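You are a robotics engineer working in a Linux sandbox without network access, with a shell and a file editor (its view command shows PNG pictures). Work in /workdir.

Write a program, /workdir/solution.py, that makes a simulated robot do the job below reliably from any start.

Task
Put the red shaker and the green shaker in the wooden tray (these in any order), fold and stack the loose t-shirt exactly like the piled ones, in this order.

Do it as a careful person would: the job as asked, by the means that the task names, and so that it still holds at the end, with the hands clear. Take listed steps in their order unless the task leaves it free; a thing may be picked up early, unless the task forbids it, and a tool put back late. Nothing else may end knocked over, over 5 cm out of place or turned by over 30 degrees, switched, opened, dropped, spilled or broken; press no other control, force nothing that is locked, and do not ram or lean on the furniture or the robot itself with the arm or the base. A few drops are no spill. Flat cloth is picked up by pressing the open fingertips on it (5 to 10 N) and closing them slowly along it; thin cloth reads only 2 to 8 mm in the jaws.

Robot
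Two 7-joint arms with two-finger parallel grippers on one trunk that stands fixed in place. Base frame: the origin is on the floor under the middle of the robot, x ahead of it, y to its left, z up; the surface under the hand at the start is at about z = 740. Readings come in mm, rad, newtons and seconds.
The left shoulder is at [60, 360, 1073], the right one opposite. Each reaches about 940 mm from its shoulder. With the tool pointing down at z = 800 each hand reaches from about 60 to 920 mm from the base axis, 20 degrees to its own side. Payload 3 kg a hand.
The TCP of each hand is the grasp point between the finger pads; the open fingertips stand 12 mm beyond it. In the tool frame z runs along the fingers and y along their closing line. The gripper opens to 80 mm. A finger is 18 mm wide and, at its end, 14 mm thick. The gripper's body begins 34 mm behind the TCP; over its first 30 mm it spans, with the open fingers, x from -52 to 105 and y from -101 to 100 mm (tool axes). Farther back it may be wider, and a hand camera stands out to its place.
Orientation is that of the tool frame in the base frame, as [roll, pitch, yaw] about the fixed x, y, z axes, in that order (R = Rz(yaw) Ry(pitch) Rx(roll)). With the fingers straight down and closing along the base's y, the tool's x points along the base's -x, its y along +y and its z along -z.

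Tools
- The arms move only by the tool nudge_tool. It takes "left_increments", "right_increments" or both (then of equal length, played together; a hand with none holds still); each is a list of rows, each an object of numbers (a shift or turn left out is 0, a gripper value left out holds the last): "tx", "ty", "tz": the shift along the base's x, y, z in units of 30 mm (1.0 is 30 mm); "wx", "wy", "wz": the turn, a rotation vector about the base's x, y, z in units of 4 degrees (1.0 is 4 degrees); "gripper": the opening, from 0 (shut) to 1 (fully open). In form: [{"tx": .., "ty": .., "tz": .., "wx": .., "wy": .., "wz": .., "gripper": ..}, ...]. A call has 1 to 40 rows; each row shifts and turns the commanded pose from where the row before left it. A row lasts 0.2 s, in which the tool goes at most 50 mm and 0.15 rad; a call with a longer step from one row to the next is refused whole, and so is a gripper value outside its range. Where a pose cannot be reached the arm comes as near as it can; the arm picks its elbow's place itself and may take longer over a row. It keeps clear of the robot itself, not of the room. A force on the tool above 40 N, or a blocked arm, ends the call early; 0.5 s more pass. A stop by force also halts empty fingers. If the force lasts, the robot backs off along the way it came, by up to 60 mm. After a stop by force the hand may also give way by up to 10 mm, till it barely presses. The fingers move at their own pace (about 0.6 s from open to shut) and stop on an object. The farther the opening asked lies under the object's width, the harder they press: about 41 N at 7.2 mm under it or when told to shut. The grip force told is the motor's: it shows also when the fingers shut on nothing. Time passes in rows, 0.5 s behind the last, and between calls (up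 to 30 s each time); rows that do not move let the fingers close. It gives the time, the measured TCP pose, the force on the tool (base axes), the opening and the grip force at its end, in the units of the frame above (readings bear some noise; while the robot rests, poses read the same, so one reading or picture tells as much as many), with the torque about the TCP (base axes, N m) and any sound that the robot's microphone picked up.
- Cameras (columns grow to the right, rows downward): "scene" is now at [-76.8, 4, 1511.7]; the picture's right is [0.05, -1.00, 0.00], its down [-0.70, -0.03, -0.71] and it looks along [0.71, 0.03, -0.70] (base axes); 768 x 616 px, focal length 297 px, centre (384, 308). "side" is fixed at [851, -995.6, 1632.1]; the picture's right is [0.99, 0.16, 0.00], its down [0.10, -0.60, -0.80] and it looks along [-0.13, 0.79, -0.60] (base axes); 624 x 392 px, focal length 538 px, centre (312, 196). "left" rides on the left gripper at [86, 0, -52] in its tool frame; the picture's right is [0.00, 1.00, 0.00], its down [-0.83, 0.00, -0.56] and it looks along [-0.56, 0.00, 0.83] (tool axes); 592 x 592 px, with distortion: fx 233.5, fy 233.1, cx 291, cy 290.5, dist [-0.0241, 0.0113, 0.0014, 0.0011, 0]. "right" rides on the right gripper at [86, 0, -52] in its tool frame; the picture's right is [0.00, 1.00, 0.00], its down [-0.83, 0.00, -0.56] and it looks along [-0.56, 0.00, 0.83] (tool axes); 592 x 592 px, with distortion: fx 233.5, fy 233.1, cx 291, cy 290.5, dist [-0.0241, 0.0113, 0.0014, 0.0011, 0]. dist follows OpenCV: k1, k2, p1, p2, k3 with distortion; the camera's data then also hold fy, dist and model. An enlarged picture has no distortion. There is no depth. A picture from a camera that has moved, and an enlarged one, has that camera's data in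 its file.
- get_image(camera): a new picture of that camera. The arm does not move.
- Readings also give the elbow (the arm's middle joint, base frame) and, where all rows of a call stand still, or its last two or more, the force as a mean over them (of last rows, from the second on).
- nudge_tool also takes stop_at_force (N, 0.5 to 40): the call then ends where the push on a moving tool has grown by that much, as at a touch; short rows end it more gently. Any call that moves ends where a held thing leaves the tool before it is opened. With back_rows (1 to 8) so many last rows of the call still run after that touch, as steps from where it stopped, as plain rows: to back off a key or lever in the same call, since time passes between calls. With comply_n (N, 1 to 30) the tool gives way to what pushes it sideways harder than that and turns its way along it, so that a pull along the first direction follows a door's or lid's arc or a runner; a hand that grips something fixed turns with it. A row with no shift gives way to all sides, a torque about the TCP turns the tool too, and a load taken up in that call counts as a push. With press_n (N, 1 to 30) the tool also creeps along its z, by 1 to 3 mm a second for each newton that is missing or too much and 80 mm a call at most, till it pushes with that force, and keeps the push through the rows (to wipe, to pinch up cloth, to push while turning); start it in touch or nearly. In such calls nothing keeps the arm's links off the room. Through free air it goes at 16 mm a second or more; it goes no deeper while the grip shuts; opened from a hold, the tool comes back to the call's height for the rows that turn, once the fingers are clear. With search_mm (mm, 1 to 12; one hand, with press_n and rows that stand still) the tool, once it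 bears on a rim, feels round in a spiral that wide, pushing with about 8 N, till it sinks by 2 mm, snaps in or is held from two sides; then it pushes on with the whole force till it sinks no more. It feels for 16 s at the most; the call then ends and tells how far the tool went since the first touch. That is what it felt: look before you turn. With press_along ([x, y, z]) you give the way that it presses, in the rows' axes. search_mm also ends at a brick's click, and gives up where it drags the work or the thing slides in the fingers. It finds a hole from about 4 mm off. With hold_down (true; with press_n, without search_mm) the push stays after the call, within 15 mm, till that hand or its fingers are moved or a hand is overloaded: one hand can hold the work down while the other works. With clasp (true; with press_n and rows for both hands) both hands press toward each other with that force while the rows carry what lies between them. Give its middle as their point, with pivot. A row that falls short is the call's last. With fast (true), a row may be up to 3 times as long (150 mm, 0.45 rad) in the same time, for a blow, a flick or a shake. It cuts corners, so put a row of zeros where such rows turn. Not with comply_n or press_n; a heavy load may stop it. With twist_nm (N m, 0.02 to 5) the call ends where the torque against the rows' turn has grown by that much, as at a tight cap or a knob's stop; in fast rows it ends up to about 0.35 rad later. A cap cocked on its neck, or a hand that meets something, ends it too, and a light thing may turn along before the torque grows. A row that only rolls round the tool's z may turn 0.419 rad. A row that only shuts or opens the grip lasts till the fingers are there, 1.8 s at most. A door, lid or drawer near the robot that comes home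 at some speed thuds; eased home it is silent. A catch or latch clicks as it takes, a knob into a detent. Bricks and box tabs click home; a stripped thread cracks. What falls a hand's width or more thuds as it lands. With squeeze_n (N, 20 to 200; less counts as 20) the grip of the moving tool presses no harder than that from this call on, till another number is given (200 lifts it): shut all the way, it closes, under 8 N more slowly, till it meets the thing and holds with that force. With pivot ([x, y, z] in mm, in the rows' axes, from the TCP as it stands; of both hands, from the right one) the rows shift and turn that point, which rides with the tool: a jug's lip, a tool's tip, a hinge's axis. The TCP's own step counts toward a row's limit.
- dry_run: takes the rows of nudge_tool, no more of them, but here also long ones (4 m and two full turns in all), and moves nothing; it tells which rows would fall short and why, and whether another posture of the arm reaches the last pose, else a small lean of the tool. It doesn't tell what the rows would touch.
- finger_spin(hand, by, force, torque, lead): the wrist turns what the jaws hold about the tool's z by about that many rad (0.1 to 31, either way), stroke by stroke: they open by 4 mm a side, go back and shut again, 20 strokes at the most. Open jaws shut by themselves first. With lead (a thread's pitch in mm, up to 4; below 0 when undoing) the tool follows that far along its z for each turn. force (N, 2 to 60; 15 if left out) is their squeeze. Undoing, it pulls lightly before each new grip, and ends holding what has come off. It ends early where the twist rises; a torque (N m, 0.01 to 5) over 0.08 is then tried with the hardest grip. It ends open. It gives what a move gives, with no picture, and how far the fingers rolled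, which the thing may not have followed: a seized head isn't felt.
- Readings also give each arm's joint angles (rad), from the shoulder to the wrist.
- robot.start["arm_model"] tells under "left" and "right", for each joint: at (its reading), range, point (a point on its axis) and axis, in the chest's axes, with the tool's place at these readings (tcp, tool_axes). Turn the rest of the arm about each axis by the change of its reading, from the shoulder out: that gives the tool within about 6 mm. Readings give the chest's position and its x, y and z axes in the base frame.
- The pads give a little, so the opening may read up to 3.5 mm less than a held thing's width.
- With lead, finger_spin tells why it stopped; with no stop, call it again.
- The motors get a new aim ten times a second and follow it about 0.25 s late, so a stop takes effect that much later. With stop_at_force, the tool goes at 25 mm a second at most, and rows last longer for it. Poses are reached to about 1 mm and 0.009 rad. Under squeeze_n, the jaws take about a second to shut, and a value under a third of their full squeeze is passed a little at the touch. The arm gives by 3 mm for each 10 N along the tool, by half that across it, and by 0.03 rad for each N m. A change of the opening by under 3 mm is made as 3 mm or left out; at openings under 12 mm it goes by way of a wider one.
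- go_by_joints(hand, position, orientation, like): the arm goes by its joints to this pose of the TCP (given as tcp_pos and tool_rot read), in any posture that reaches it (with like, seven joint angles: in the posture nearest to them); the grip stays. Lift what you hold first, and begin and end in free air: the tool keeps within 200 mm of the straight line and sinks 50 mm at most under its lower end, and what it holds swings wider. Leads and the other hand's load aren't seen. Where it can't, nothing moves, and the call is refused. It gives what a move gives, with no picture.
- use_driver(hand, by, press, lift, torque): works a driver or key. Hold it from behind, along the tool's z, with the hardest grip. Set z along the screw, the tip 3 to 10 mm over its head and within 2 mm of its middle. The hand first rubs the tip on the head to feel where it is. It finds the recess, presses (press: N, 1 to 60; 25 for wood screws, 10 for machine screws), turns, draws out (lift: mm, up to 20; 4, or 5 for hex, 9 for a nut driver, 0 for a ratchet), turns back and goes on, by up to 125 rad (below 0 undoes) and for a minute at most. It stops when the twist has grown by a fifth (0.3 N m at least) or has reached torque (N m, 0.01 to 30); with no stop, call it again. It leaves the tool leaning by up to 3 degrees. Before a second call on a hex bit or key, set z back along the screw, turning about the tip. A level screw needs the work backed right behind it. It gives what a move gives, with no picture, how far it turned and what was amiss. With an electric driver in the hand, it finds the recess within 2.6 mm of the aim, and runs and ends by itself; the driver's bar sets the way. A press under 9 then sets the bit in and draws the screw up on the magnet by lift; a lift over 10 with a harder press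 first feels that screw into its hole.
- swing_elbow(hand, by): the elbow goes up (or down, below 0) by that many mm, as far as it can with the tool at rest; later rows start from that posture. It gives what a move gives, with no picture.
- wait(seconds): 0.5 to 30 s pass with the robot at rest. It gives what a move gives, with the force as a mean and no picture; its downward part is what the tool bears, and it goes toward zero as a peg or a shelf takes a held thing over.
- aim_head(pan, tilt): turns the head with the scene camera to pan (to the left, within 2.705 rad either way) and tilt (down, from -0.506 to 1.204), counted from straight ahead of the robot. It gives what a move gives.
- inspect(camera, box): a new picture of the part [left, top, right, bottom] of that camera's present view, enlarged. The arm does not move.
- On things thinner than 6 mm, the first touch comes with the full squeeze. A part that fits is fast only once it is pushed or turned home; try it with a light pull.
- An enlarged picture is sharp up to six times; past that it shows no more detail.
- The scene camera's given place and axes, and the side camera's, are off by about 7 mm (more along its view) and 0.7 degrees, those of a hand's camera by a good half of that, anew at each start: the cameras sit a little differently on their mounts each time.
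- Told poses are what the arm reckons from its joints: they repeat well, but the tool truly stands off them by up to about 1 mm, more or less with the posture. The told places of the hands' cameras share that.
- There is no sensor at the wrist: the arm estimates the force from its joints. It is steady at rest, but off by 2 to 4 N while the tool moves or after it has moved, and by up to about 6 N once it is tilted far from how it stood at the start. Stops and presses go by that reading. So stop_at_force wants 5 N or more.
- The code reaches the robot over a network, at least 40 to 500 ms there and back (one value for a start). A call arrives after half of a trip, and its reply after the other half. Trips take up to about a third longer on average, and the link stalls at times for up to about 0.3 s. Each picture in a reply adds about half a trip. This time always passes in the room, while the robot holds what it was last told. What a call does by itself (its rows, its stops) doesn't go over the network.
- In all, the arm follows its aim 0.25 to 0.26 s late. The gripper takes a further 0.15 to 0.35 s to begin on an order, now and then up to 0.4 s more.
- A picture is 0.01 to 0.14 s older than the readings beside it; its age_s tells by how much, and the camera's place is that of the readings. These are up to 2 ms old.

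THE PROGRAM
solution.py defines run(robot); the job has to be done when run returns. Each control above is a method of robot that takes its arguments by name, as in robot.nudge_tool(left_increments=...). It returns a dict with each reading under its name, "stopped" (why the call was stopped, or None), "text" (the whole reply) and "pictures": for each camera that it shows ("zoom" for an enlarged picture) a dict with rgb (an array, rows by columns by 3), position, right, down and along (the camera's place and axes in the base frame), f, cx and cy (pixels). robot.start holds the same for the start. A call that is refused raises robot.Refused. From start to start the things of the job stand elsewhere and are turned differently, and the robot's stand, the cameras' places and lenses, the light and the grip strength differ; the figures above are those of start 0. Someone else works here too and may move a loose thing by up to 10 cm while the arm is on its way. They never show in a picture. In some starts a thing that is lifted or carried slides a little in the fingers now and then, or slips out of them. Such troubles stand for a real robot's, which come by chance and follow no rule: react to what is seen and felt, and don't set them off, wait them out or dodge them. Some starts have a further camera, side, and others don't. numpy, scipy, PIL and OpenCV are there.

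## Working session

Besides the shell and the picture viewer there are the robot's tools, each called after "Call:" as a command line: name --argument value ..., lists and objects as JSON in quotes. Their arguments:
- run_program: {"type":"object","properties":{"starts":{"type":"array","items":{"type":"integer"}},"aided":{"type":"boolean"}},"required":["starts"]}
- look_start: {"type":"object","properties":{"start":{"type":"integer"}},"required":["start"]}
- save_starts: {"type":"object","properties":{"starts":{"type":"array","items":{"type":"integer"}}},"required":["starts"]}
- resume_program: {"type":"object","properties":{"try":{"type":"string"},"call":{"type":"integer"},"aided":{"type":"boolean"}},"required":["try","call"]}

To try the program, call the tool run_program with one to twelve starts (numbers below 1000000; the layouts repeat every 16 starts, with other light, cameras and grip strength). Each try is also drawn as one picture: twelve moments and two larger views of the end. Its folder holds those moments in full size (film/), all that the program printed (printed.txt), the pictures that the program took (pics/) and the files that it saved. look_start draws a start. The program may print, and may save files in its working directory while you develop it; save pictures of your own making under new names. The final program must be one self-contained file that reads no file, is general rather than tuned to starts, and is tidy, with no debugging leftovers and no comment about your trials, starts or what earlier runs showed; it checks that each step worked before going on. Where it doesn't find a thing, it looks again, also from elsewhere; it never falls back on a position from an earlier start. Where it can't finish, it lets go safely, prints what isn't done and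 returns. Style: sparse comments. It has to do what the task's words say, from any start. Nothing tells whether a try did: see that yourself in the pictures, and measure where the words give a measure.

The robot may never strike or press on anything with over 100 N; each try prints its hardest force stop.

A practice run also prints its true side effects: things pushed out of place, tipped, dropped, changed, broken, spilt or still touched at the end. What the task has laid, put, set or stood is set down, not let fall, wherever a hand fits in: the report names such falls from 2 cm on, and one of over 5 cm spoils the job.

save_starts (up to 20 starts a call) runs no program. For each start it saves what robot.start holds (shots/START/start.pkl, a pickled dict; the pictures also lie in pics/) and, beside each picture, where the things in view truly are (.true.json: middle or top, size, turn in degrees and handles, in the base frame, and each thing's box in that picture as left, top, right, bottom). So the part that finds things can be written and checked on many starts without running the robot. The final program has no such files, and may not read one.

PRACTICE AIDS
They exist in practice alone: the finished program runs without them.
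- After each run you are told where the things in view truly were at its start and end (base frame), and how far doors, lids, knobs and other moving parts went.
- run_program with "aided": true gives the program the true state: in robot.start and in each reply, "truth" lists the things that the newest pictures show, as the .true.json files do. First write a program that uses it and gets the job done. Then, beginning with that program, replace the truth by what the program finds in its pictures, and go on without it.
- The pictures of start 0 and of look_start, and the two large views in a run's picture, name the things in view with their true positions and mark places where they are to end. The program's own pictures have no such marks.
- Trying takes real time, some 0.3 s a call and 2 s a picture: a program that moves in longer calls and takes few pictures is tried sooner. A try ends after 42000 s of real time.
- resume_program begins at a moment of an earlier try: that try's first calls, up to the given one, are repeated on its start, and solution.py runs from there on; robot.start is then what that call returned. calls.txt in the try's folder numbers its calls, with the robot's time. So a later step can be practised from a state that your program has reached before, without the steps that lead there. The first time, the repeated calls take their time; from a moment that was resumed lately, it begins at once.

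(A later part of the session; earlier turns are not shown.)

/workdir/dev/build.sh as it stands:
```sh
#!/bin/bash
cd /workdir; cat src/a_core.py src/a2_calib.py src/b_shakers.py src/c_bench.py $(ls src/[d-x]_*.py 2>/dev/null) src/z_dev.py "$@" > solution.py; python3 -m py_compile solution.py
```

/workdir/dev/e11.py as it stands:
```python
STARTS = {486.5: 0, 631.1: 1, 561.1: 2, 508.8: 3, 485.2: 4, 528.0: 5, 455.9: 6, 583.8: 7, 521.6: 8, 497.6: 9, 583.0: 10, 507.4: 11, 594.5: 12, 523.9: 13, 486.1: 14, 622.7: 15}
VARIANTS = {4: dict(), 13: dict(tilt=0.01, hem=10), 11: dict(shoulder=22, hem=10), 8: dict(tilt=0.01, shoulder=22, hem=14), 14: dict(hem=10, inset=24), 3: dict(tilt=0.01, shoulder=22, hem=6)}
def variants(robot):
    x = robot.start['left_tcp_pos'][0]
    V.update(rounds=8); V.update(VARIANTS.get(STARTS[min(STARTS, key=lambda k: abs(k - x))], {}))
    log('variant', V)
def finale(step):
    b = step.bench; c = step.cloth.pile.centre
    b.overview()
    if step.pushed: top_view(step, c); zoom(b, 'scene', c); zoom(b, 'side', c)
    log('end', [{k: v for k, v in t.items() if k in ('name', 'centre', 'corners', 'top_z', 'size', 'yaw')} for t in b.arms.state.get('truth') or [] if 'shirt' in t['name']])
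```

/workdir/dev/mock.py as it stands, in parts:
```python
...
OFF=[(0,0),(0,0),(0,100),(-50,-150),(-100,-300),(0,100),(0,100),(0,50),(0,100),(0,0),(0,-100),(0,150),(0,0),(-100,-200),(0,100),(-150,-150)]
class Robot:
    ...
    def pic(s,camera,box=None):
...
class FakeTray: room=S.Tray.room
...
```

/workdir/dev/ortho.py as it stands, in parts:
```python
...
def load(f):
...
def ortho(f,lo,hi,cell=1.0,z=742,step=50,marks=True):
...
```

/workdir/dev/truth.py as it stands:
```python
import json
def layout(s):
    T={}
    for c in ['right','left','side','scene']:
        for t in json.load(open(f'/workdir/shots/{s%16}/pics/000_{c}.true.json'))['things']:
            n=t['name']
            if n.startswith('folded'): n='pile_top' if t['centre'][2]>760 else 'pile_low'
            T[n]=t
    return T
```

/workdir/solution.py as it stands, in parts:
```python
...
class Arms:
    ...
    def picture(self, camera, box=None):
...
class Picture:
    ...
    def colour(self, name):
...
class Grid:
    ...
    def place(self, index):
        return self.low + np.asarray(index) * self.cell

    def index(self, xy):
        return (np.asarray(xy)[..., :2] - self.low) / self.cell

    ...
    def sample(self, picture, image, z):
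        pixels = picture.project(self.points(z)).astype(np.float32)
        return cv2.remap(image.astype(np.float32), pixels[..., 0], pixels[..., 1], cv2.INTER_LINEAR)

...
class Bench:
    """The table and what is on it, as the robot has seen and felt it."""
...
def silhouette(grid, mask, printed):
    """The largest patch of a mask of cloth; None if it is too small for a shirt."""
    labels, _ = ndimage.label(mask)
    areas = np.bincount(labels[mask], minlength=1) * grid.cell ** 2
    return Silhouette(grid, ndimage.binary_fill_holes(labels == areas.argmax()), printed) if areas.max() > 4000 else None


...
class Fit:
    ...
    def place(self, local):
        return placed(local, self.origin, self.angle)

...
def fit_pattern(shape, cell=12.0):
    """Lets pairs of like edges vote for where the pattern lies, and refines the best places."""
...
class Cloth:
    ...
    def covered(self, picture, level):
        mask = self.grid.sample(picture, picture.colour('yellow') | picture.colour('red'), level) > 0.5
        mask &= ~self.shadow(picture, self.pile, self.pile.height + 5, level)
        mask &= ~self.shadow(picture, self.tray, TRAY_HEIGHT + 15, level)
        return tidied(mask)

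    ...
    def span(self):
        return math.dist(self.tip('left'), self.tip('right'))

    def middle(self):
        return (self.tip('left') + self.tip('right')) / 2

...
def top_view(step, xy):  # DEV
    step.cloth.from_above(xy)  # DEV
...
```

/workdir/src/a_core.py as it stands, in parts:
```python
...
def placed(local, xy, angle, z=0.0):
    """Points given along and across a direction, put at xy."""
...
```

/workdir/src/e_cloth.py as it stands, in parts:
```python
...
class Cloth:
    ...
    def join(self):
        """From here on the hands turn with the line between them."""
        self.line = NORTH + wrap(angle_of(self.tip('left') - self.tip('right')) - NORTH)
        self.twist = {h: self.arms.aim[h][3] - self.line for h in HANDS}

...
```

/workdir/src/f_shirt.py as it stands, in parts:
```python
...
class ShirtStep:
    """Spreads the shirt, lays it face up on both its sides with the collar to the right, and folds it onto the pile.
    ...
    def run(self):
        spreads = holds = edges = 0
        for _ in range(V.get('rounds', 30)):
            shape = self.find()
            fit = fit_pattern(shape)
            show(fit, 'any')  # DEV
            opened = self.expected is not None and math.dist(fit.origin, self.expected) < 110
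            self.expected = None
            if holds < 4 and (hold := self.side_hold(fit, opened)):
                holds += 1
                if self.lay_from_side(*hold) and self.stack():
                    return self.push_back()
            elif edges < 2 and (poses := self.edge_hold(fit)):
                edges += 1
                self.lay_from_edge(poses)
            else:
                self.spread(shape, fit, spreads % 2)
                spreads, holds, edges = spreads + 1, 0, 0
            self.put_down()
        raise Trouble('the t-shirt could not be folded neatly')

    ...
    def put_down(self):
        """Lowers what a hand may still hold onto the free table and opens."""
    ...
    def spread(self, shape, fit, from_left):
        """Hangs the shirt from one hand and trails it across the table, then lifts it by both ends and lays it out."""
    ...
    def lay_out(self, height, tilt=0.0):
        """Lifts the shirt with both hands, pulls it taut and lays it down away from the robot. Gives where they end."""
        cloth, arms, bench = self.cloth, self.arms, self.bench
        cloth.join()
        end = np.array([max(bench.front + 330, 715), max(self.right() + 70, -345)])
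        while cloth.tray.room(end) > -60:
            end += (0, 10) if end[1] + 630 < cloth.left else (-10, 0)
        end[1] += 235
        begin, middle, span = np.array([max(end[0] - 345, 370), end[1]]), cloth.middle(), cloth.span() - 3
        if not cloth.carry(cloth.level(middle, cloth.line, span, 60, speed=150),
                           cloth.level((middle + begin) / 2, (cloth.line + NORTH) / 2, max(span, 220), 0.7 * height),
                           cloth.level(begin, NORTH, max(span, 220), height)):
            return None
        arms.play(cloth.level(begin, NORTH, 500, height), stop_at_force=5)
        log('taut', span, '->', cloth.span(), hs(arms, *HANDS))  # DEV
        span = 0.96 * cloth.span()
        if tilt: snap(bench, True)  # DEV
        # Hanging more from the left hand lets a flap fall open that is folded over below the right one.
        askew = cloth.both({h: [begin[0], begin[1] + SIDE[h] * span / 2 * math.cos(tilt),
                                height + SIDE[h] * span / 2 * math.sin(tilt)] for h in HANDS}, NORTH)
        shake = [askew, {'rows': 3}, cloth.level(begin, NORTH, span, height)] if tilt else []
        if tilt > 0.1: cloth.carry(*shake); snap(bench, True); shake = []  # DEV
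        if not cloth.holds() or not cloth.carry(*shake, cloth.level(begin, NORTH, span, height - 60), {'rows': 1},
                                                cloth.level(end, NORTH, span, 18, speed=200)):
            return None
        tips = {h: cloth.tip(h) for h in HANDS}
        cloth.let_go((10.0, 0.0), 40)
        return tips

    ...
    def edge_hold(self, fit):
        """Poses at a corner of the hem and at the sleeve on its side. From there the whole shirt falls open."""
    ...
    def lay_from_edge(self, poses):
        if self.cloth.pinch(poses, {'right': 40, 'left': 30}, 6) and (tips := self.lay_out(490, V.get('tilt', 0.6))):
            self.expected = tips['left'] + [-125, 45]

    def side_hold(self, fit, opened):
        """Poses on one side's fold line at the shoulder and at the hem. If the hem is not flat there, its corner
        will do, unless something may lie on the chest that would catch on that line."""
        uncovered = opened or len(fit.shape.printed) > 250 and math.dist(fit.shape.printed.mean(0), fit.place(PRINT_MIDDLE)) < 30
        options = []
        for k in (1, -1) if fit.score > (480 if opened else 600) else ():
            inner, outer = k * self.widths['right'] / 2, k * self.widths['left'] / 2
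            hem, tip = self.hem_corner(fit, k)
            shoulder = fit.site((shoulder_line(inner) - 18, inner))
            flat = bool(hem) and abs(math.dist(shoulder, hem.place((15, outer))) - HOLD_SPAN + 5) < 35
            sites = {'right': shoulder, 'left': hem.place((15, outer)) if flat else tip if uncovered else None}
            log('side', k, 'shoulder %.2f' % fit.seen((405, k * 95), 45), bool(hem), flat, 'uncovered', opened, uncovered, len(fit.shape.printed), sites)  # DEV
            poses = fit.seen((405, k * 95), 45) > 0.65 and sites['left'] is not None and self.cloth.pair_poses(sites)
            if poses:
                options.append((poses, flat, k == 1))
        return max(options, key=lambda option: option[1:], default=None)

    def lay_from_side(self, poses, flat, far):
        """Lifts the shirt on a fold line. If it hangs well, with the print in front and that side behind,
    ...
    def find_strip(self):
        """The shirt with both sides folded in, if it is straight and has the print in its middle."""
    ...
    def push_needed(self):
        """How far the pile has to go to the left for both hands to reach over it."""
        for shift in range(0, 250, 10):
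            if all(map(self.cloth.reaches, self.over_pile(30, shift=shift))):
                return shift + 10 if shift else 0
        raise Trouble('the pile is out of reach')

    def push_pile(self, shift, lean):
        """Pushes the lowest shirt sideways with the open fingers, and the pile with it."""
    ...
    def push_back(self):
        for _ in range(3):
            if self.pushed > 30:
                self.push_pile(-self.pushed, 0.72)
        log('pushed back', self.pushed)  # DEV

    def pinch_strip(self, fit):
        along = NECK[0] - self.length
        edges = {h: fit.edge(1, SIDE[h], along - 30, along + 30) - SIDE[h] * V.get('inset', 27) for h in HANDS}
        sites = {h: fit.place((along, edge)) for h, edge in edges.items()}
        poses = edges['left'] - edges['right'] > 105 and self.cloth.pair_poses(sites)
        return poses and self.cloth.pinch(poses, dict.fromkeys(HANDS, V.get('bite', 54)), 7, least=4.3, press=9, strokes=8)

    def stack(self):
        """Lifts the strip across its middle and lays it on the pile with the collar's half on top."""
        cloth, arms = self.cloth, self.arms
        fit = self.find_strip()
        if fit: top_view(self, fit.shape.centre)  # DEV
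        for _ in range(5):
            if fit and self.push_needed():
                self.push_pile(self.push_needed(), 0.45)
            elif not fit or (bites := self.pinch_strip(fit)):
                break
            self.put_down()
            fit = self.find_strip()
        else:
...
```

```bash
cd /workdir; cat dev/mock.py dev/ortho.py dev/stages.py dev/lg.sh dev/pk.py
```

```text
import sys,pickle,cv2,numpy as np,math,os,warnings; warnings.simplefilter('ignore')
sys.path.insert(0,'/workdir'); sys.path.insert(0,'/workdir/dev')
import solution as S
from truth import layout
from scipy.spatial.transform import Rotation as R
os.makedirs('/workdir/tmp/mock',exist_ok=True); os.chdir('/workdir/tmp/mock')
OFF=[(0,0),(0,0),(0,100),(-50,-150),(-100,-300),(0,100),(0,100),(0,50),(0,100),(0,0),(0,-100),(0,150),(0,0),(-100,-200),(0,100),(-150,-150)]
class Robot:
    class Refused(Exception): pass
    def __init__(s,k):
        s.start=pickle.load(open('/workdir/shots/%d/start.pkl'%k,'rb')); s.st={a:b for a,b in s.start.items() if a!='pictures'}
        s.T=layout(k); s.off=np.array(OFF[k],float); s.arms=None; s.step=None; s.worst=[]; s.printed=None
        c=np.array(s.T['yellow t-shirt']['centre'][:2]); s.shirt=c+np.array([(86,-103),(0,-115),(-30,-70),(-80,-60),(-106,40),(-50,75),(-30,135),(50,100),(80,50)],float)
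        s.lays=0; s.stacked=0; t=s.T['pile_top']; s.pile=[np.array(t['centre'][:2]),math.radians(t['yaw']+90)]
    def dry_run(s,**k): return {'text':'ok'}
    def go_by_joints(s,hand,position,orientation,like):
        assert len(like)==7; s.st[hand+'_tcp_pos']=position; s.st[hand+'_tool_rot']=orientation; s.st['t']+=3; s.st[hand+'_joint angles']=like
        s.arms.state.update(s.st); q=s.arms.measured(hand,0.)
        if s.arms.slack(hand,q)<2: s.worst.append(('travel',hand,q.round(2)))
        return {**s.st,'stopped':None,'text':''}
    def nudge_tool(s,left_increments=None,right_increments=None,**opt):
        n=0; low={}
        for h,rows in (('left',left_increments),('right',right_increments)):
            if rows is None: continue
            n=len(rows); assert 0<n<=40
            p=np.array(s.st[h+'_tcp_pos'],float); r=R.from_euler('xyz',s.st[h+'_tool_rot'])
            for row in rows:
                d=np.array([row.get(k,0) for k in ('tx','ty','tz')])*30; w=np.radians(np.array([row.get(k,0) for k in ('wx','wy','wz')])*4)
                assert np.isfinite(d).all() and np.linalg.norm(d)<=50 and np.linalg.norm(w)<=0.15,(d,w)
                p=p+d; r=R.from_rotvec(w)*r
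                if 'gripper' in row:
                    was=s.st[h+'_opening']; s.st[h+'_opening']=row['gripper']*80 or 5.0
                    if was<10 and row['gripper']>0 and h=='right': s.event='open'
                s.st[h+'_tcp_pos']=p.tolist(); s.st[h+'_tool_rot']=r.as_euler('xyz').tolist()
                if s.arms:
                    s.arms.state.update(s.st); q=s.arms.measured(h,0.); sl=s.arms.slack(h,q)
                    if np.linalg.norm(q[:2]-s.arms.shoulder[h][:2])<290: low[h+' near']=(0,q.round())
                    if sl<2 and sl<low.get(h,(9,))[0]: low[h]=(round(sl),q.round(2))
                    pushing=sys._getframe(2).f_code.co_name=='push_pile'
                    if pushing and q[2]<775:
                        tip=q[:2]+12*r.apply([0,0,1])[:2]; rel=S.relative(tip,*s.pile); over=90+14-abs(rel[1])
                        if over>0: s.pile[0]=s.pile[0]-np.sign(rel[1])*over*S.leftward(S.heading(s.pile[1]))
                    elif s.step and s.step.cloth.hits(q): low[h+' hits']=(0,q.round(2))
        s.st['t']+=n*0.2+0.7
        if low: S.log('  !!',low); s.worst.append(low)
        return {**s.st,'stopped':None,'text':''}
    def render(s,d):
        p=S.Picture({**d,'rgb':np.zeros(d['shape'],np.uint8)}); im=np.full(d['shape'],(120,80,50),np.uint8)
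        def poly(pts,col,z=None):
            pts=np.asarray(pts,float)
            if z is not None: pts=np.column_stack([pts,np.full(len(pts),z)])
            cv2.fillPoly(im,[p.project(pts).round().astype(np.int32)],col)
        g=np.array([(x,y) for x,y in [(450,y) for y in range(-370,591,40)]+[(1100,y) for y in range(591,-371,-40)]],float)
        poly(g+s.off,(150,150,150),740)
        c,a=s.pile
        top=770+25*s.stacked
        box=S.placed([(x*98,y*90,z) for x in(-1,1) for y in(-1,1) for z in (745,top)],c,a)
        cv2.fillPoly(im,[cv2.convexHull(p.project(box).round().astype(np.int32))],(230,190,70))
        poly(S.placed([(-75,-32),(-75,32),(-43,32),(-43,-32)],c,a),(220,60,50),top+4)
        st=s.step
        if s.stacked: return im
        if st:
            cl=st.cloth; L,Rr=(cl.tip(h) for h in S.HANDS); hold=[cl.holds([h]) for h in S.HANDS]
            if all(hold):
                z=s.arms.aim['left'][2]-12; P=S.placed(S.joined(S.folded_half(90,80),S.HALF_PATTERN),np.array([z-75,L[1]+15]),-math.pi/2); poly([[Rr[0],q[1],q[0]] for q in P],(230,190,70))
                if s.lays!=3: poly([[Rr[0],L[1]-245+dy,z-dz] for dy,dz in((-16,50),(16,50),(16,114),(-16,114))],(220,60,50))
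                return im
        poly(s.shirt,(230,190,70),743)
        if s.printed is not None: poly(s.printed,(220,60,50),748)
        return im
    def pic(s,camera,box=None):
        if camera=='scene':
            d=dict(s.start['pictures']['scene']); d['shape']=(616,768,3)
            if box:
                k=min(768/(box[2]-box[0]),616/(box[3]-box[1])); d['f']*=k; d['cx']=(d['cx']-box[0])*k; d['cy']=(d['cy']-box[1])*k
        elif camera=='side': d=dict(s.start['pictures']['side']); d['shape']=(392,624,3)
        else:
            d=dict(s.start['pictures'][camera]); r=R.from_euler('xyz',s.st[camera+'_tool_rot']); d['shape']=(592,592,3)
            d.update(position=np.array(s.st[camera+'_tcp_pos'])+r.apply([86,0,-52]),right=r.apply([0,1,0]),down=r.apply([-0.829,0,-0.559]),along=r.apply([-0.559,0,0.829]))
        d['rgb']=s.render(d); s.st['t']+=0.3
        return {**s.st,'pictures':{camera if box is None else 'zoom':d}}
    def get_image(s,camera): return s.pic(camera)
    def inspect(s,camera,box): return s.pic(camera,box)
class FakeTray: room=S.Tray.room
def go(k,variant=None):
    open('log.txt','w').close(); S.CLOCK[2]=0; S.V.clear(); S.V.update(rounds=6); S.V.update(variant or {})
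    r=Robot(k); b=S.Bench(r); r.arms=b.arms
    b.middle=(np.array(r.T['pile_top']['centre'][:2])+r.T['yellow t-shirt']['centre'][:2])/2
    b.pile_seen=np.array(r.T['pile_top']['centre'][:2]); b.head_view=b.arms.picture('scene'); b.front,b.back=450+r.off[0],985+r.off[0]; b.touch=dict.fromkeys(S.HANDS,752.2)
    tray=FakeTray(); tray.centre=np.array(r.T['shaker tray']['top'][:2]); tray.angle=math.radians(r.T['shaker tray']['yaw']); tray.half=np.array([75,55.])
    st=getattr(S,'DevStep',S.ShirtStep)(b,tray); r.step=st; cl=st.cloth
    old=cl.let_go
    def let_go(*a,**kw):
        L,Rr=(cl.tip(h) for h in S.HANDS); who=sys._getframe(1).f_code.co_name; old(*a,**kw); r.lays+=1
        if who=='spread' and kw.get('hands'): r.shirt=L+np.array([(25,-10),(80,250),(20,480),(-70,300),(-25,-10)],float)
        elif who=='spread':
            r.shirt=S.placed(np.array([S.HEM,S.ARMPIT,S.CUFF,S.SLEEVE,S.SHOULDER,S.NECK,(420,22),(420,-22),(432,-53),(380,-142),(305,-254),(228,-191),(240,-157),(150,-100)],float)*[1,-1]-[0,-155],L+[10,15],math.radians(-139))
        elif who=='lay_from_side': r.shirt=S.placed(S.joined(S.HALF_PATTERN,S.folded_half(90,80)),np.array([L[0]+75,L[1]+15]),-math.pi/2)
        elif who=='fold_sides':
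            o=np.array([L[0]-76,L[1]+15]); r.shirt=S.placed(S.joined(S.folded_half(93,80),S.folded_half(93,80)),o,-math.pi/2)
            r.printed=S.placed([(245,-32),(245,32),(280,32),(280,-32)],o,-math.pi/2)
        elif who=='stack': r.stacked=1
    cl.let_go=let_go
    try: st.run(); res='ok'
    except S.Trouble as e: res=repr(e)
    L=open('log.txt').read()
    print(k,res,'t %.0f'%r.st['t'],r.lays,'pushed %.0f'%st.pushed,[l.split('] ',1)[1][:40] for l in L.split('\n') if 'stacking' in l or 'pushed' in l],r.worst[:4])
    return L
if __name__=='__main__':
    ks=[int(a) for a in sys.argv[1:]]
    for k in ks: L=go(k)
    if len(ks)==1: print('\n'.join(l[:170] for l in L.split('\n')[:200] if not any(w in l for w in (' None','travel','follow','down','shut'))))
import sys,pickle,cv2,numpy as np
sys.path.insert(0,'/workdir')
import solution as S
def load(f):
    d=pickle.load(open(f,'rb'))
    st=mount=None
    if isinstance(d,tuple):
        if len(d)==4: d,st,cam,mount=d
        else: d=d[0]
    p=S.Picture(d)
    if mount is not None: p=p.corrected(mount)
    return p,st
def shirt(st):
    for t in (st or {}).get('truth') or []:
        if t['name']=='yellow t-shirt': return t
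def ortho(f,lo,hi,cell=1.0,z=742,step=50,marks=True):
    p,st=load(f); g=S.Grid(lo,hi,cell)
    im=np.dstack([g.sample(p,p.rgb[...,k],z) for k in (2,1,0)]).clip(0,255).astype(np.uint8)[::-1,::-1].copy()
    px=lambda xy:(int(round(g.shape[1]-1-g.index(xy)[1])),int(round(g.shape[0]-1-g.index(xy)[0])))
    for x in range(int(np.ceil(lo[0]/step))*step,int(hi[0]),step):
        for y in range(int(np.ceil(lo[1]/step))*step,int(hi[1]),step): cv2.circle(im,px((x,y)),1,(0,0,255) if x%100==0 and y%100==0 else (255,255,255),-1)
        if x%100==0: cv2.putText(im,str(x),(0,px((x,0))[1]+4),0,0.4,(0,0,255),1)
    for y in range(int(np.ceil(lo[1]/100))*100,int(hi[1]),100): cv2.putText(im,str(y),(px((0,y))[0]-12,im.shape[0]-3),0,0.4,(0,0,255),1)
    t=shirt(st)
    if t and marks:
        for n,q in zip('ABCDN',t['own_corners']+[t['neck']]):
            cv2.circle(im,px(q),3,(255,0,0),-1); cv2.putText(im,n,tuple(np.add(px(q),4).tolist()),0,0.5,(255,0,0),2)
    return im,px
if __name__=='__main__':
    a=sys.argv
    lo=[float(a[3]),float(a[4])]; hi=[float(a[5]),float(a[6])]; cell=float(a[2]); cols=int(a[1])
    ims=[]
    for f in a[7:]:
        im,_=ortho(f,lo,hi,cell); cv2.putText(im,'/'.join(f.split('/')[-2:]),(30,14),0,0.45,(0,0,255),1); ims.append(im)
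    while len(ims)%cols: ims.append(ims[0]*0)
    cv2.imwrite('/workdir/tmp/m.png',np.vstack([np.hstack(ims[i:i+cols]) for i in range(0,len(ims),cols)]))
import sys,pickle,cv2,numpy as np,glob,os,re
sys.path.insert(0,'/workdir/dev')
from ortho import ortho
OFF=[(0,0),(0,0),(0,100),(-50,-150),(-100,-300),(0,100),(0,100),(0,50),(0,100),(0,0),(0,-100),(0,150),(0,0),(-100,-200),(0,100),(-150,-150)]
# stages.py cols cell RUN_startS[:p,p..] ...
cols,cell=int(sys.argv[1]),float(sys.argv[2]); ims=[]
for a in sys.argv[3:]:
    run,_,ps=a.partition(':'); d='/workdir/runs/'+run; k=int(run.split('start')[1].split('_')[0])%16
    fs=['%s/p%02d.pkl'%(d,int(p)) for p in ps.split(',')] if ps else [f[:-3]+'pkl' for f in sorted(glob.glob(d+'/p*.fit'))][1:]
    o=np.array(OFF[k])
    for f in fs:
        im,px=ortho(f,o+[420,-130],o+[860,500],cell)
        t='/'.join(f.split('/')[-2:])[:-4]
        if os.path.exists(f[:-3]+'fit'):
            n,pts,m,sp,sc=pickle.load(open(f[:-3]+'fit','rb')); t+=' %s %.0f'%(n,sc)
            for q,w in zip(pts[::2],m[::2]): cv2.circle(im,px(q),1,(0,130,0) if w>.5 else (200,0,200),-1)
        cv2.putText(im,t,(30,14),0,0.45,(0,0,255),1); ims.append(im)
h,w=ims[0].shape[:2]; ims=[cv2.resize(i,(w,h)) for i in ims]
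while len(ims)%cols: ims.append(ims[0]*0)
cv2.imwrite('/workdir/tmp/m.png',np.vstack([np.hstack(ims[i:i+cols]) for i in range(0,len(ims),cols)]))
#!/bin/bash
# log from the end of the shaker step on
f=/workdir/runs/$1/log.txt
if grep -q 'left over\|shakers failed' $f; then sed -n '/left over\|shakers failed/,$p' $f; else cat $f; fi | sed "s/'own_corners': //; s/'top_z': /top /; s/'lies_open': /open /; s/'neck': /N/; s/, /,/g; s/  */ /g; s/stopped in row.*as was asked.*/TOUCH/" | grep -v 'side {\|side None\|TOUCH' | cut -c1-${2:-200}
import sys; sys.path.insert(0,'/workdir/dev')
from ortho import *
import glob
# pk.py RUN_startS ... : top view (last hand picture) and the two last zooms
rows=[]
for run in sys.argv[1:]:
    run,_,z=run.partition(':')
    fs=sorted(glob.glob('/workdir/runs/%s/p*.pkl'%run),key=lambda f:int(f.split('/p')[-1][:-4]))[-6:]
    cams={f:pickle.load(open(f,'rb'))[2] for f in fs}
    top=[f for f in fs if cams[f] in('left','right')][-1]
    p,st=load(top); t=shirt(st)
    c=np.array(t['centre'][:2]) if t else p.origin[:2]
    a,px=ortho(top,c-150,c+150,0.75,z=float(z or (t['centre'][2]+3 if t else 795)),step=25)
    if t:
        for q in t['corners']: cv2.drawMarker(a,px(q),(0,255,0),0,8)
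        cv2.putText(a,'%s top %d'%(run,t['top_z']),(40,14),0,0.5,(0,0,255),1)
    ims=[a]
    for cam in ('scene','side'):
        g=[f for f in fs if cams[f]==cam]
        b=cv2.imread(g[-1][:-3]+'jpg') if g else a*0
        ims.append(cv2.resize(b,(b.shape[1]*400//b.shape[0],400)))
    rows.append(np.hstack(ims))
W=max(r.shape[1] for r in rows)
cv2.imwrite('/workdir/tmp/m.png',np.vstack([np.pad(r,((0,0),(0,W-r.shape[1]),(0,0))) for r in rows]))
```

```bash
cd /workdir; python3 - <<'E'
import re
s=open('dev/mock.py').read()
s=s.replace("""                s.st[h+'_tcp_pos']=p.tolist(); s.st[h+'_tool_rot']=r.as_euler('xyz').tolist()
""","""                if opt.get('stop_at_force')==6: p[2]=max(p[2],757)
                s.st[h+'_tcp_pos']=p.tolist(); s.st[h+'_tool_rot']=r.as_euler('xyz').tolist()
""")
s=s.replace("who=sys._getframe(1).f_code.co_name; old(*a,**kw); r.lays+=1","who=sys._getframe(1).f_code.co_name; who=sys._getframe(2).f_code.co_name if who=='lay_out' else who; old(*a,**kw); r.lays+=1; r.seq.append(who)")
s=s.replace("s.lays=0;","s.lays=0; s.seq=[]; s.edge=k%2;")
s=s.replace("""        elif who=='spread':
""","""        elif who=='lay_from_edge':
            r.shirt=S.placed(S.PATTERN,L+[-125,45],math.radians(-103)); r.printed=S.placed([(245,-32),(245,32),(280,32),(280,-32)],L+[-125,45],math.radians(-103))
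        elif who=='spread' and r.edge:
            r.shirt=S.placed(np.array([(0,155),(240,157),(228,191),(305,254),(330,150),(340,0),(330,-150),(305,-254),(228,-191),(240,-157),(0,-155)],float),(L+Rr)/2-[300,0],0.0)
        elif who=='spread':
""")
s=s.replace("if s.lays!=3: poly","if 1: poly")
s=s.replace("'t %.0f'%r.st['t'],r.lays,","'t %.0f'%r.st['t'],' '.join(w[-6:] for w in r.seq),")
open('dev/mock.py','w').write(s)
E
dev/build.sh dev/e11.py; timeout 500 python3 dev/mock.py 1 2>&1 | cut -c1-200 | head -70
```

```text
1 ok t 214 spread spread m_edge _sides stack pushed 0 ['stacking drag 50 span 129.63996076110132', 'pushed back 0.0'] []
[23.9|0] pile [ 604.95 -208.  ] -0.06988736300567532 [100.56  94.99] 33.0 room -107.18658843782977 583.5 mark [-58.     0.17]
[24.2|1] fit any score 329 origin [344.93  92.23] angle 37 matched 0.20 area 33
[28.4|1] tips [array([736.,  82.]), array([653.,  69.]), array([577., 123.]), array([549., 222.]), array([623., 315.]), array([701., 283.])] sleeves 0
[33.8|1] left told [719.9   96.62 748.2   -3.52  -0.     0.  ] off [ 0.   0.   8.8  0.  -0.   0. ]  []
[35.7|1] pressed {'left': np.float64(4.8)} l[720.  97. 757.] o50.0 f0 F[0. 0. 0.]
[54.4|1] ends [array([641., -70.]), array([596., -71.]), array([547., 234.]), array([634., 409.])]
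[64.2|1] pressed {'left': np.float64(7.0), 'right': np.float64(7.0)} l[633. 395. 759.] o40.0 f0 F[0. 0. 0.] r[629. -55. 759.] o46.0 f0 F[0. 0. 0.]
[69.3|1] taut 446.9858812799532 -> 500.0 l[ 435.  448. 1122.] o5.0 f0 F[0. 0. 0.] r[ 435.  -52. 1122.] o5.0 f0 F[0. 0. 0.]
[85.3|1] fit any score 1147 origin [478.83 198.23] angle 360 matched 0.69 area 118
[85.3|1] side 1 shoulder 0.00 True True uncovered False False 0 {'right': array([873.65, 283.75]), 'left': array([494.06, 294.36])}
[85.3|1] side -1 shoulder 0.00 True True uncovered False False 0 {'right': array([873.45, 111.77]), 'left': array([493.82, 101.56])}
[85.3|1] edge 1 True True 0.31 {'left': array([499.14, 331.36]), 'right': array([768.88, 418.76])}
[85.3|1] edge -1 True True 0.31 {'left': array([498.87,  64.56]), 'right': array([768.47, -23.55])}
[95.3|1] pressed {'left': np.float64(7.0), 'right': np.float64(7.0)} l[499.  65. 759.] o30.0 f0 F[0. 0. 0.] r[768. -24. 759.] o40.0 f0 F[0. 0. 0.]
[101.6|2] taut 280.6348949624999 -> 500.0 l[ 435.  448. 1242.] o5.0 f0 F[0. 0. 0.] r[ 435.  -52. 1242.] o5.0 f0 F[0. 0. 0.]
[121.9|2] fit any score 1491 origin [655.46 482.76] angle 257 matched 0.82 area 133
[121.9|2] side 1 shoulder 1.00 True True uncovered True True 526 {'right': array([650.93,  78.2 ]), 'left': array([745.84, 447.23])}
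[121.9|2] side -1 shoulder 0.86 True True uncovered True True 526 {'right': array([482.45, 117.07]), 'left': array([558.08, 490.67])}
[131.9|3] pressed {'left': np.float64(5.0), 'right': np.float64(5.0)} l[746. 447. 757.] o44.0 f0 F[0. 0. 0.] r[651.  78. 757.] o26.0 f0 F[0. 0. 0.]
[137.6|3] stretched 381.03614383894427 -> 395.0 {'right': 26.0, 'left': 44} l[ 717.  377. 1109.] o5.0 f0 F[0. 0. 0.] r[ 717.  -18. 1109.] o5.0 f0 F[0. 0. 0.]
[137.9|3] fit hanging score 1567 origin [1019.49  392.45] angle -90 matched 1.00 area 108
[137.9|3] hanging print 481 [260.05  -3.77] holds [[15.0, 78.0], [410.0, 78.0]] beyond 3 low edge [-152.42 -152.77 -154.07]
[156.3|3] fit strip score 1340 origin [592.87 390.96] angle -90 matched 0.99 area 74
[156.3|3] widths [(10, np.float64(-93.0), np.float64(93.0)), (65, np.float64(-92.0), np.float64(91.0)), (120, np.float64(-90.0), np.float64(89.0)), (175, np.float64(-88.0
[173.5|3] pressed {'left': np.float64(8.0), 'right': np.float64(8.0)} l[657. 187. 762.] o54.0 f0 F[0. 0. 0.] r[528. 187. 762.] o54.0 f0 F[0. 0. 0.]
[176.2|3] stacking drag 50 span 129.63996076110132 {'left': 54, 'right': 54}
[182.7|3] over pile l[ 773. -149.  993.] o5.0 f0 F[0. 0. 0.] r[ 766. -288.  993.] o5.0 f0 F[0. 0. 0.]
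[186.6|3] on pile l[ 521. -133.  812.] o5.0 f0 F[0. 0. 0.] r[ 511. -270.  812.] o5.0 f0 F[0. 0. 0.]
[213.8|4] stack [0.4  0.12] 0.00 [ 0.09 -0.32] height 26.0 mark [-57.93   0.08] [ 0.07 -0.09] beyond 3 [-10.   3.   2.  -1.  -3.  -0.   1.   0.  -3.  -0.   0.  -2.  -3.  
[213.8|4] pushed back 0.0
```

```bash
cd /workdir; (timeout 550 python3 dev/mock.py 0 2 3 4 5 6 7 8 2>&1 | cut -c1-420 > tmp/mk1.txt) ; cat tmp/mk1.txt; timeout 280 python3 dev/mock.py 9 10 11 12 13 14 15 2>&1 | cut -c1-420
```

```text
0 ok t 213 spread spread m_edge _sides stack pushed 0 ['stacking drag 50 span 129.48578365728594', 'pushed back 0.0'] []
2 ok t 214 spread spread m_edge _sides stack pushed 0 ['stacking drag 50 span 128.855046655153 {', 'pushed back 0.0'] []
3 ok t 214 spread spread m_edge _sides stack pushed 0 ['stacking drag 25 span 130.03997333139284', 'pushed back 0.0'] []
4 ok t 247 spread spread m_edge _sides stack pushed 5 ['pushed 130 None [0. 0. 0. 0. 0. 0.] r[ 5', 'stacking drag 35 span 129.12012822548257', 'pushed -125.56881593191042 None [0. 0. 0', 'pushed back 4.569375111661557'] [{'left near': (0, array([ 340.,  417., 1080.,   -0.,    0.,   -0.]))}]
5 ok t 214 spread spread m_edge _sides stack pushed 0 ['stacking drag 50 span 128.98880479035796', 'pushed back 0.0'] []
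6 ok t 214 spread spread m_edge _sides stack pushed 0 ['stacking drag 50 span 129.14769035502667', 'pushed back 0.0'] []
7 ok t 214 spread spread m_edge _sides stack pushed 0 ['stacking drag 50 span 129.3798549992336 ', 'pushed back 0.0'] []
8 Trouble('the t-shirt could not be folded neatly') t 381 spread spread spread spread spread spread spread spread spread spread spread spread pushed 0 [] []
9 ok t 214 spread spread m_edge _sides stack pushed 0 ['stacking drag 50 span 128.79948990317746', 'pushed back 0.0'] []
10 ok t 214 spread spread m_edge _sides stack pushed 0 ['stacking drag 40 span 130.1485609244396 ', 'pushed back 0.0'] []
11 ok t 214 spread spread m_edge _sides stack pushed 0 ['stacking drag 50 span 130.04963588551027', 'pushed back 0.0'] [{'right': (-4, array([787.94,  60.8 , 773.15,   1.97,   0.17,   0.1 ]))}]
12 ok t 214 spread spread m_edge _sides stack pushed 0 ['stacking drag 50 span 128.33424111199517', 'pushed back 0.0'] []
13 ok t 245 spread spread m_edge _sides stack pushed 5 ['pushed 40 None [0. 0. 0. 0. 0. 0.] r[ 49', 'stacking drag 40 span 130.20650699752798', 'pushed -35.629765945349845 None [0. 0. 0', 'pushed back 4.879338890435903'] [{'left near': (0, array([ 341.,  413., 1078.,   -0.,    0.,   -0.]))}]
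14 Trouble('the t-shirt could not be folded neatly') t 381 spread spread spread spread spread spread spread spread spread spread spread spread pushed 0 [] []
15 ok t 213 spread spread m_edge _sides stack pushed 0 ['stacking drag 50 span 128.99590433168262', 'pushed back 0.0'] [{'left near': (0, array([ 329.,  464., 1090.,   -0.,    0.,   -0.]))}]
```

```bash
cd /workdir; timeout 500 python3 dev/mock.py 8 2>&1 | cut -c1-220 | sed -n '2,24p'; timeout 500 python3 dev/mock.py 14 2>&1 | cut -c1-220 | sed -n '2,24p'
```

```text
[24.1|0] pile [ 592.28 -137.98] 0.051608245251227515 [100.67  94.73] 33.0 room -38.9041757079803 686.5 mark [-58.25   0.03]
[24.4|1] fit any score 334 origin [401.8  173.81] angle 38 matched 0.20 area 33
[28.6|1] tips [array([793., 169.]), array([709., 158.]), array([632., 211.]), array([604., 310.]), array([681., 403.]), array([788., 323.]), array([759., 371.])] sleeves 
[34.0|1] left told [776.08 183.32 748.2   -3.38  -0.     0.  ] off [ 0.   0.   8.8  0.  -0.   0. ]  []
[35.9|1] pressed {'left': np.float64(4.8)} l[776. 183. 757.] o50.0 f0 F[0. 0. 0.]
[54.2|1] ends [array([640.,  -5.]), array([595.,  -3.]), array([548., 306.]), array([634., 475.])]
[64.0|1] pressed {'left': np.float64(7.0), 'right': np.float64(7.0)} l[633. 461. 759.] o40.0 f0 F[0. 0. 0.] r[628.  11. 759.] o46.0 f0 F[0. 0. 0.]
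[69.1|1] taut 447.0063930101165 -> 499.99999999999994 l[ 435.  516. 1122.] o5.0 f0 F[0. 0. 0.] r[ 435.   16. 1122.] o5.0 f0 F[0. 0. 0.]
[85.3|2] fit any score 1141 origin [890.92 404.69] angle 221 matched 0.69 area 115
[85.3|2] edge -1 False True 0.31 {'left': array([784.26, 500.24]), 'right': array([520.69, 380.02])}
[89.5|2] tips [array([499., 395.]), array([532., 160.]), array([603.,  81.]), array([589., 398.]), array([791., 515.]), array([827.,  16.]), array([844., 110.]), array([8
[94.9|2] left told [816.38  41.18 749.15  -3.54   0.18  -0.08] off [ 0.    0.    7.85  0.   -0.    0.  ]  []
[96.8|2] pressed {'left': np.float64(3.8)} l[816.  41. 757.] o50.0 f0 F[0. 0. 0.]
[115.5|2] ends [array([640.,  -5.]), array([595.,  -3.]), array([548., 306.]), array([634., 475.])]
[125.3|2] pressed {'left': np.float64(7.0), 'right': np.float64(7.0)} l[633. 461. 759.] o40.0 f0 F[0. 0. 0.] r[628.  11. 759.] o46.0 f0 F[0. 0. 0.]
[130.4|2] taut 447.0063930101165 -> 499.99999999999994 l[ 435.  516. 1122.] o5.0 f0 F[0. 0. 0.] r[ 435.   16. 1122.] o5.0 f0 F[0. 0. 0.]
[146.6|3] fit any score 1141 origin [890.92 404.69] angle 221 matched 0.69 area 115
[146.6|3] edge -1 False True 0.31 {'left': array([784.26, 500.24]), 'right': array([520.69, 380.02])}
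[150.8|3] tips [array([827.,  16.]), array([603.,  81.]), array([532., 160.]), array([844., 110.]), array([499., 395.]), array([589., 398.]), array([844., 231.]), array([
[156.2|3] left told [816.38  41.18 749.15  -3.54   0.18  -0.08] off [ 0.    0.    7.85  0.   -0.    0.  ]  []
[158.1|3] pressed {'left': np.float64(3.8)} l[816.  41. 757.] o50.0 f0 F[0. 0. 0.]
[176.8|3] ends [array([640.,  -5.]), array([595.,  -3.]), array([548., 306.]), array([634., 475.])]
[186.6|3] pressed {'left': np.float64(7.0), 'right': np.float64(7.0)} l[633. 461. 759.] o40.0 f0 F[0. 0. 0.] r[628.  11. 759.] o46.0 f0 F[0. 0. 0.]
[23.9|0] pile [ 605.68 -137.1 ] -0.08463246241014916 [100.41  94.52] 33.0 room -35.586039100628625 685.5 mark [-58.91   0.37]
[24.2|1] fit any score 329 origin [348.32 127.9 ] angle 37 matched 0.20 area 33
[28.4|1] tips [array([739., 117.]), array([655., 107.]), array([578., 159.]), array([552., 259.]), array([628., 352.]), array([735., 272.]), array([707., 319.])] sleeves 
[33.8|1] left told [722.75 131.6  748.2   -3.47  -0.     0.  ] off [ 0.   0.   8.8  0.   0.  -0. ]  []
[35.7|1] pressed {'left': np.float64(4.8)} l[723. 132. 757.] o50.0 f0 F[0. 0. 0.]
[54.2|1] ends [array([640.,  -1.]), array([595.,   1.]), array([547., 306.]), array([635., 479.])]
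[64.0|1] pressed {'left': np.float64(7.0), 'right': np.float64(7.0)} l[634. 465. 759.] o40.0 f0 F[0. 0. 0.] r[628.  15. 759.] o46.0 f0 F[0. 0. 0.]
[69.1|1] taut 447.0721418902591 -> 500.00000000000006 l[ 435.  519. 1122.] o5.0 f0 F[0. 0. 0.] r[ 435.   19. 1122.] o5.0 f0 F[0. 0. 0.]
[85.3|2] fit any score 1140 origin [890.79 407.43] angle 221 matched 0.69 area 115
[85.3|2] edge -1 False True 0.30 {'left': array([781.96, 501.97]), 'right': array([521.11, 383.74])}
[89.5|2] tips [array([497., 397.]), array([531., 165.]), array([602.,  85.]), array([592., 401.]), array([788., 519.]), array([826.,  20.]), array([842., 113.])] sleeves 
[94.9|2] left told [814.81  44.19 749.15  -3.54   0.18  -0.08] off [ 0.    0.    7.85  0.   -0.    0.  ]  []
[96.8|2] pressed {'left': np.float64(3.8)} l[815.  44. 757.] o50.0 f0 F[0. 0. 0.]
[115.5|2] ends [array([640.,  -1.]), array([595.,   1.]), array([547., 306.]), array([635., 479.])]
[125.3|2] pressed {'left': np.float64(7.0), 'right': np.float64(7.0)} l[634. 465. 759.] o40.0 f0 F[0. 0. 0.] r[628.  15. 759.] o46.0 f0 F[0. 0. 0.]
[130.4|2] taut 447.0721418902591 -> 500.00000000000006 l[ 435.  519. 1122.] o5.0 f0 F[0. 0. 0.] r[ 435.   19. 1122.] o5.0 f0 F[0. 0. 0.]
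[146.6|2] fit any score 1140 origin [890.79 407.43] angle 221 matched 0.69 area 115
[146.6|2] edge -1 False True 0.30 {'left': array([781.96, 501.97]), 'right': array([521.11, 383.74])}
[150.8|2] tips [array([826.,  20.]), array([602.,  85.]), array([531., 165.]), array([842., 113.]), array([497., 397.]), array([592., 401.]), array([788., 519.])] sleeves
[156.2|3] left told [814.81  44.19 749.15  -3.54   0.18  -0.08] off [ 0.    0.    7.85  0.   -0.    0.  ]  []
[158.1|3] pressed {'left': np.float64(3.8)} l[815.  44. 757.] o50.0 f0 F[0. 0. 0.]
[176.8|3] ends [array([640.,  -1.]), array([595.,   1.]), array([547., 306.]), array([635., 479.])]
[186.6|3] pressed {'left': np.float64(7.0), 'right': np.float64(7.0)} l[634. 465. 759.] o40.0 f0 F[0. 0. 0.] r[628.  15. 759.] o46.0 f0 F[0. 0. 0.]
```

```bash
cd /workdir; python3 - <<'E'
s=open('src/f_shirt.py').read()
old=s[s.index("            if holds < 4 and (hold := self.side_hold(fit, opened)):"):s.index("            else:\n                self.spread(shape")]
new="""            by_edge = edges < 2 and self.edge_hold(fit)
            if holds < 4 and (hold := self.side_hold(fit, opened, any_corner=not (by_edge or edges))):
                holds += 1
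                if self.lay_from_side(*hold) and self.stack():
                    return self.push_back()
            elif by_edge:
                edges += 1
                self.lay_from_edge(by_edge)
"""
s=s.replace(old,new)
s=s.replace("def side_hold(self, fit, opened):","def side_hold(self, fit, opened, any_corner):")
s=s.replace("tip if uncovered else None}","tip if uncovered or any_corner else None}")
old=s[s.index("        fit = self.find_strip()\n        if fit: top_view"):s.index("        cloth.join()\n        middle, span, way = cloth.middle(), cloth.span() + 9")]
new="""        fit = bites = None
        for _ in range(5):
            fit = self.find_strip()
            if not fit:
                break
            if _ == 0: top_view(self, fit.shape.centre)  # DEV
            if shift := self.push_needed():
                self.push_pile(shift, 0.45)
            elif bites := self.pinch_strip(fit):
                break
            self.put_down()
        if not bites:
            return False
"""
s=s.replace(old,new)
open('src/f_shirt.py','w').write(s)
E
dev/build.sh dev/e11.py; timeout 500 python3 dev/mock.py 8 4 2>&1 | cut -c1-320
cat > dev/t_dec.py <<'E'
import sys,pickle,math,numpy as np,cv2,os,warnings; warnings.simplefilter('ignore')
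sys.path.insert(0,'/workdir'); sys.path.insert(0,'/workdir/dev')
import solution as S, mock
from ortho import load,ortho
# t_dec.py cols RUN_startS:p,p ... : what the program would do on saved pictures
ims=[]
for a in sys.argv[2:]:
    run,_,ps=a.partition(':'); k=int(run.split('start')[1].split('_')[0])%16
    r=mock.Robot(k); b=S.Bench(r); r.arms=b.arms
    b.middle=(np.array(r.T['pile_top']['centre'][:2])+r.T['yellow t-shirt']['centre'][:2])/2
    b.pile_seen=np.array(r.T['pile_top']['centre'][:2]); b.head_view=b.arms.picture('scene'); b.front,b.back=450+r.off[0],985+r.off[0]; b.touch=dict.fromkeys(S.HANDS,752.2)
    tray=mock.FakeTray(); tray.centre=np.array(r.T['shaker tray']['top'][:2]); tray.angle=math.radians(r.T['shaker tray']['yaw']); tray.half=np.array([75,55.])
    st=S.ShirtStep(b,tray); cl=st.cloth
    for p in ps.split(','):
        opened=p.endswith('o'); f='/workdir/runs/%s/p%02d.pkl'%(run,int(p.rstrip('o'))); pic,_=load(f)
        shape=S.silhouette(cl.grid,cl.covered(pic,743),cl.grid.sample(pic,pic.colour('red'),743)>0.5); fit=S.fit_pattern(shape)
        e=st.edge_hold(fit); h=st.side_hold(fit,opened,not e)
        o=np.array(mock.OFF[k]); im,px=ortho(f,o+[420,-130],o+[860,500],1.5)
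        for q,w in zip(fit.place(fit.points)[::2],fit.matched[::2]): cv2.circle(im,px(q),1,(0,130,0) if w>.5 else (200,0,200),-1)
        if e: cv2.arrowedLine(im,px(e['right']),px(e['left']),(0,0,255),1,tipLength=0.05)
        if h: cv2.arrowedLine(im,px(h[0]['right']),px(h[0]['left']),(0,0,0),2,tipLength=0.05)
        cv2.putText(im,'%s p%s %.0f %s'%(run,p,fit.score,h[1:] if h else ''),(30,14),0,0.45,(0,0,255),1); ims.append(im)
cols=int(sys.argv[1]); h,w=ims[0].shape[:2]; ims=[cv2.resize(i,(w,h)) for i in ims]
while len(ims)%cols: ims.append(ims[0]*0)
cv2.imwrite('/workdir/tmp/m.png',np.vstack([np.hstack(ims[i:i+cols]) for i in range(0,len(ims),cols)]))
E
ls runs | tail -14; timeout 300 python3 dev/t_dec.py 4 014_start11:28,31,34,37,40 014_start2:31,37 014_start13:59,62,65,68 014_start4:29,36,38 2>&1 | tail -5
```

```text
8 ok t 211 spread spread m_side _sides stack pushed 0 ['stacking drag 50 span 129.28087890778616', 'pushed back 0.0'] []
4 ok t 247 spread spread m_edge _sides stack pushed 5 ['pushed 130 None [0. 0. 0. 0. 0. 0.] r[ 5', 'stacking drag 35 span 129.12012822548257', 'pushed -125.56881593191042 None [0. 0. 0', 'pushed back 4.569375111661557'] [{'left near': (0, array([ 340.,  417., 1080.,   -0.,    0.,   -0.]))}]
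010_start5
010_start6
011_start6
012_start6
013_start6
014_start0
014_start11
014_start13
014_start15
014_start2
014_start4
015_start0
015_start15
015_start4
```

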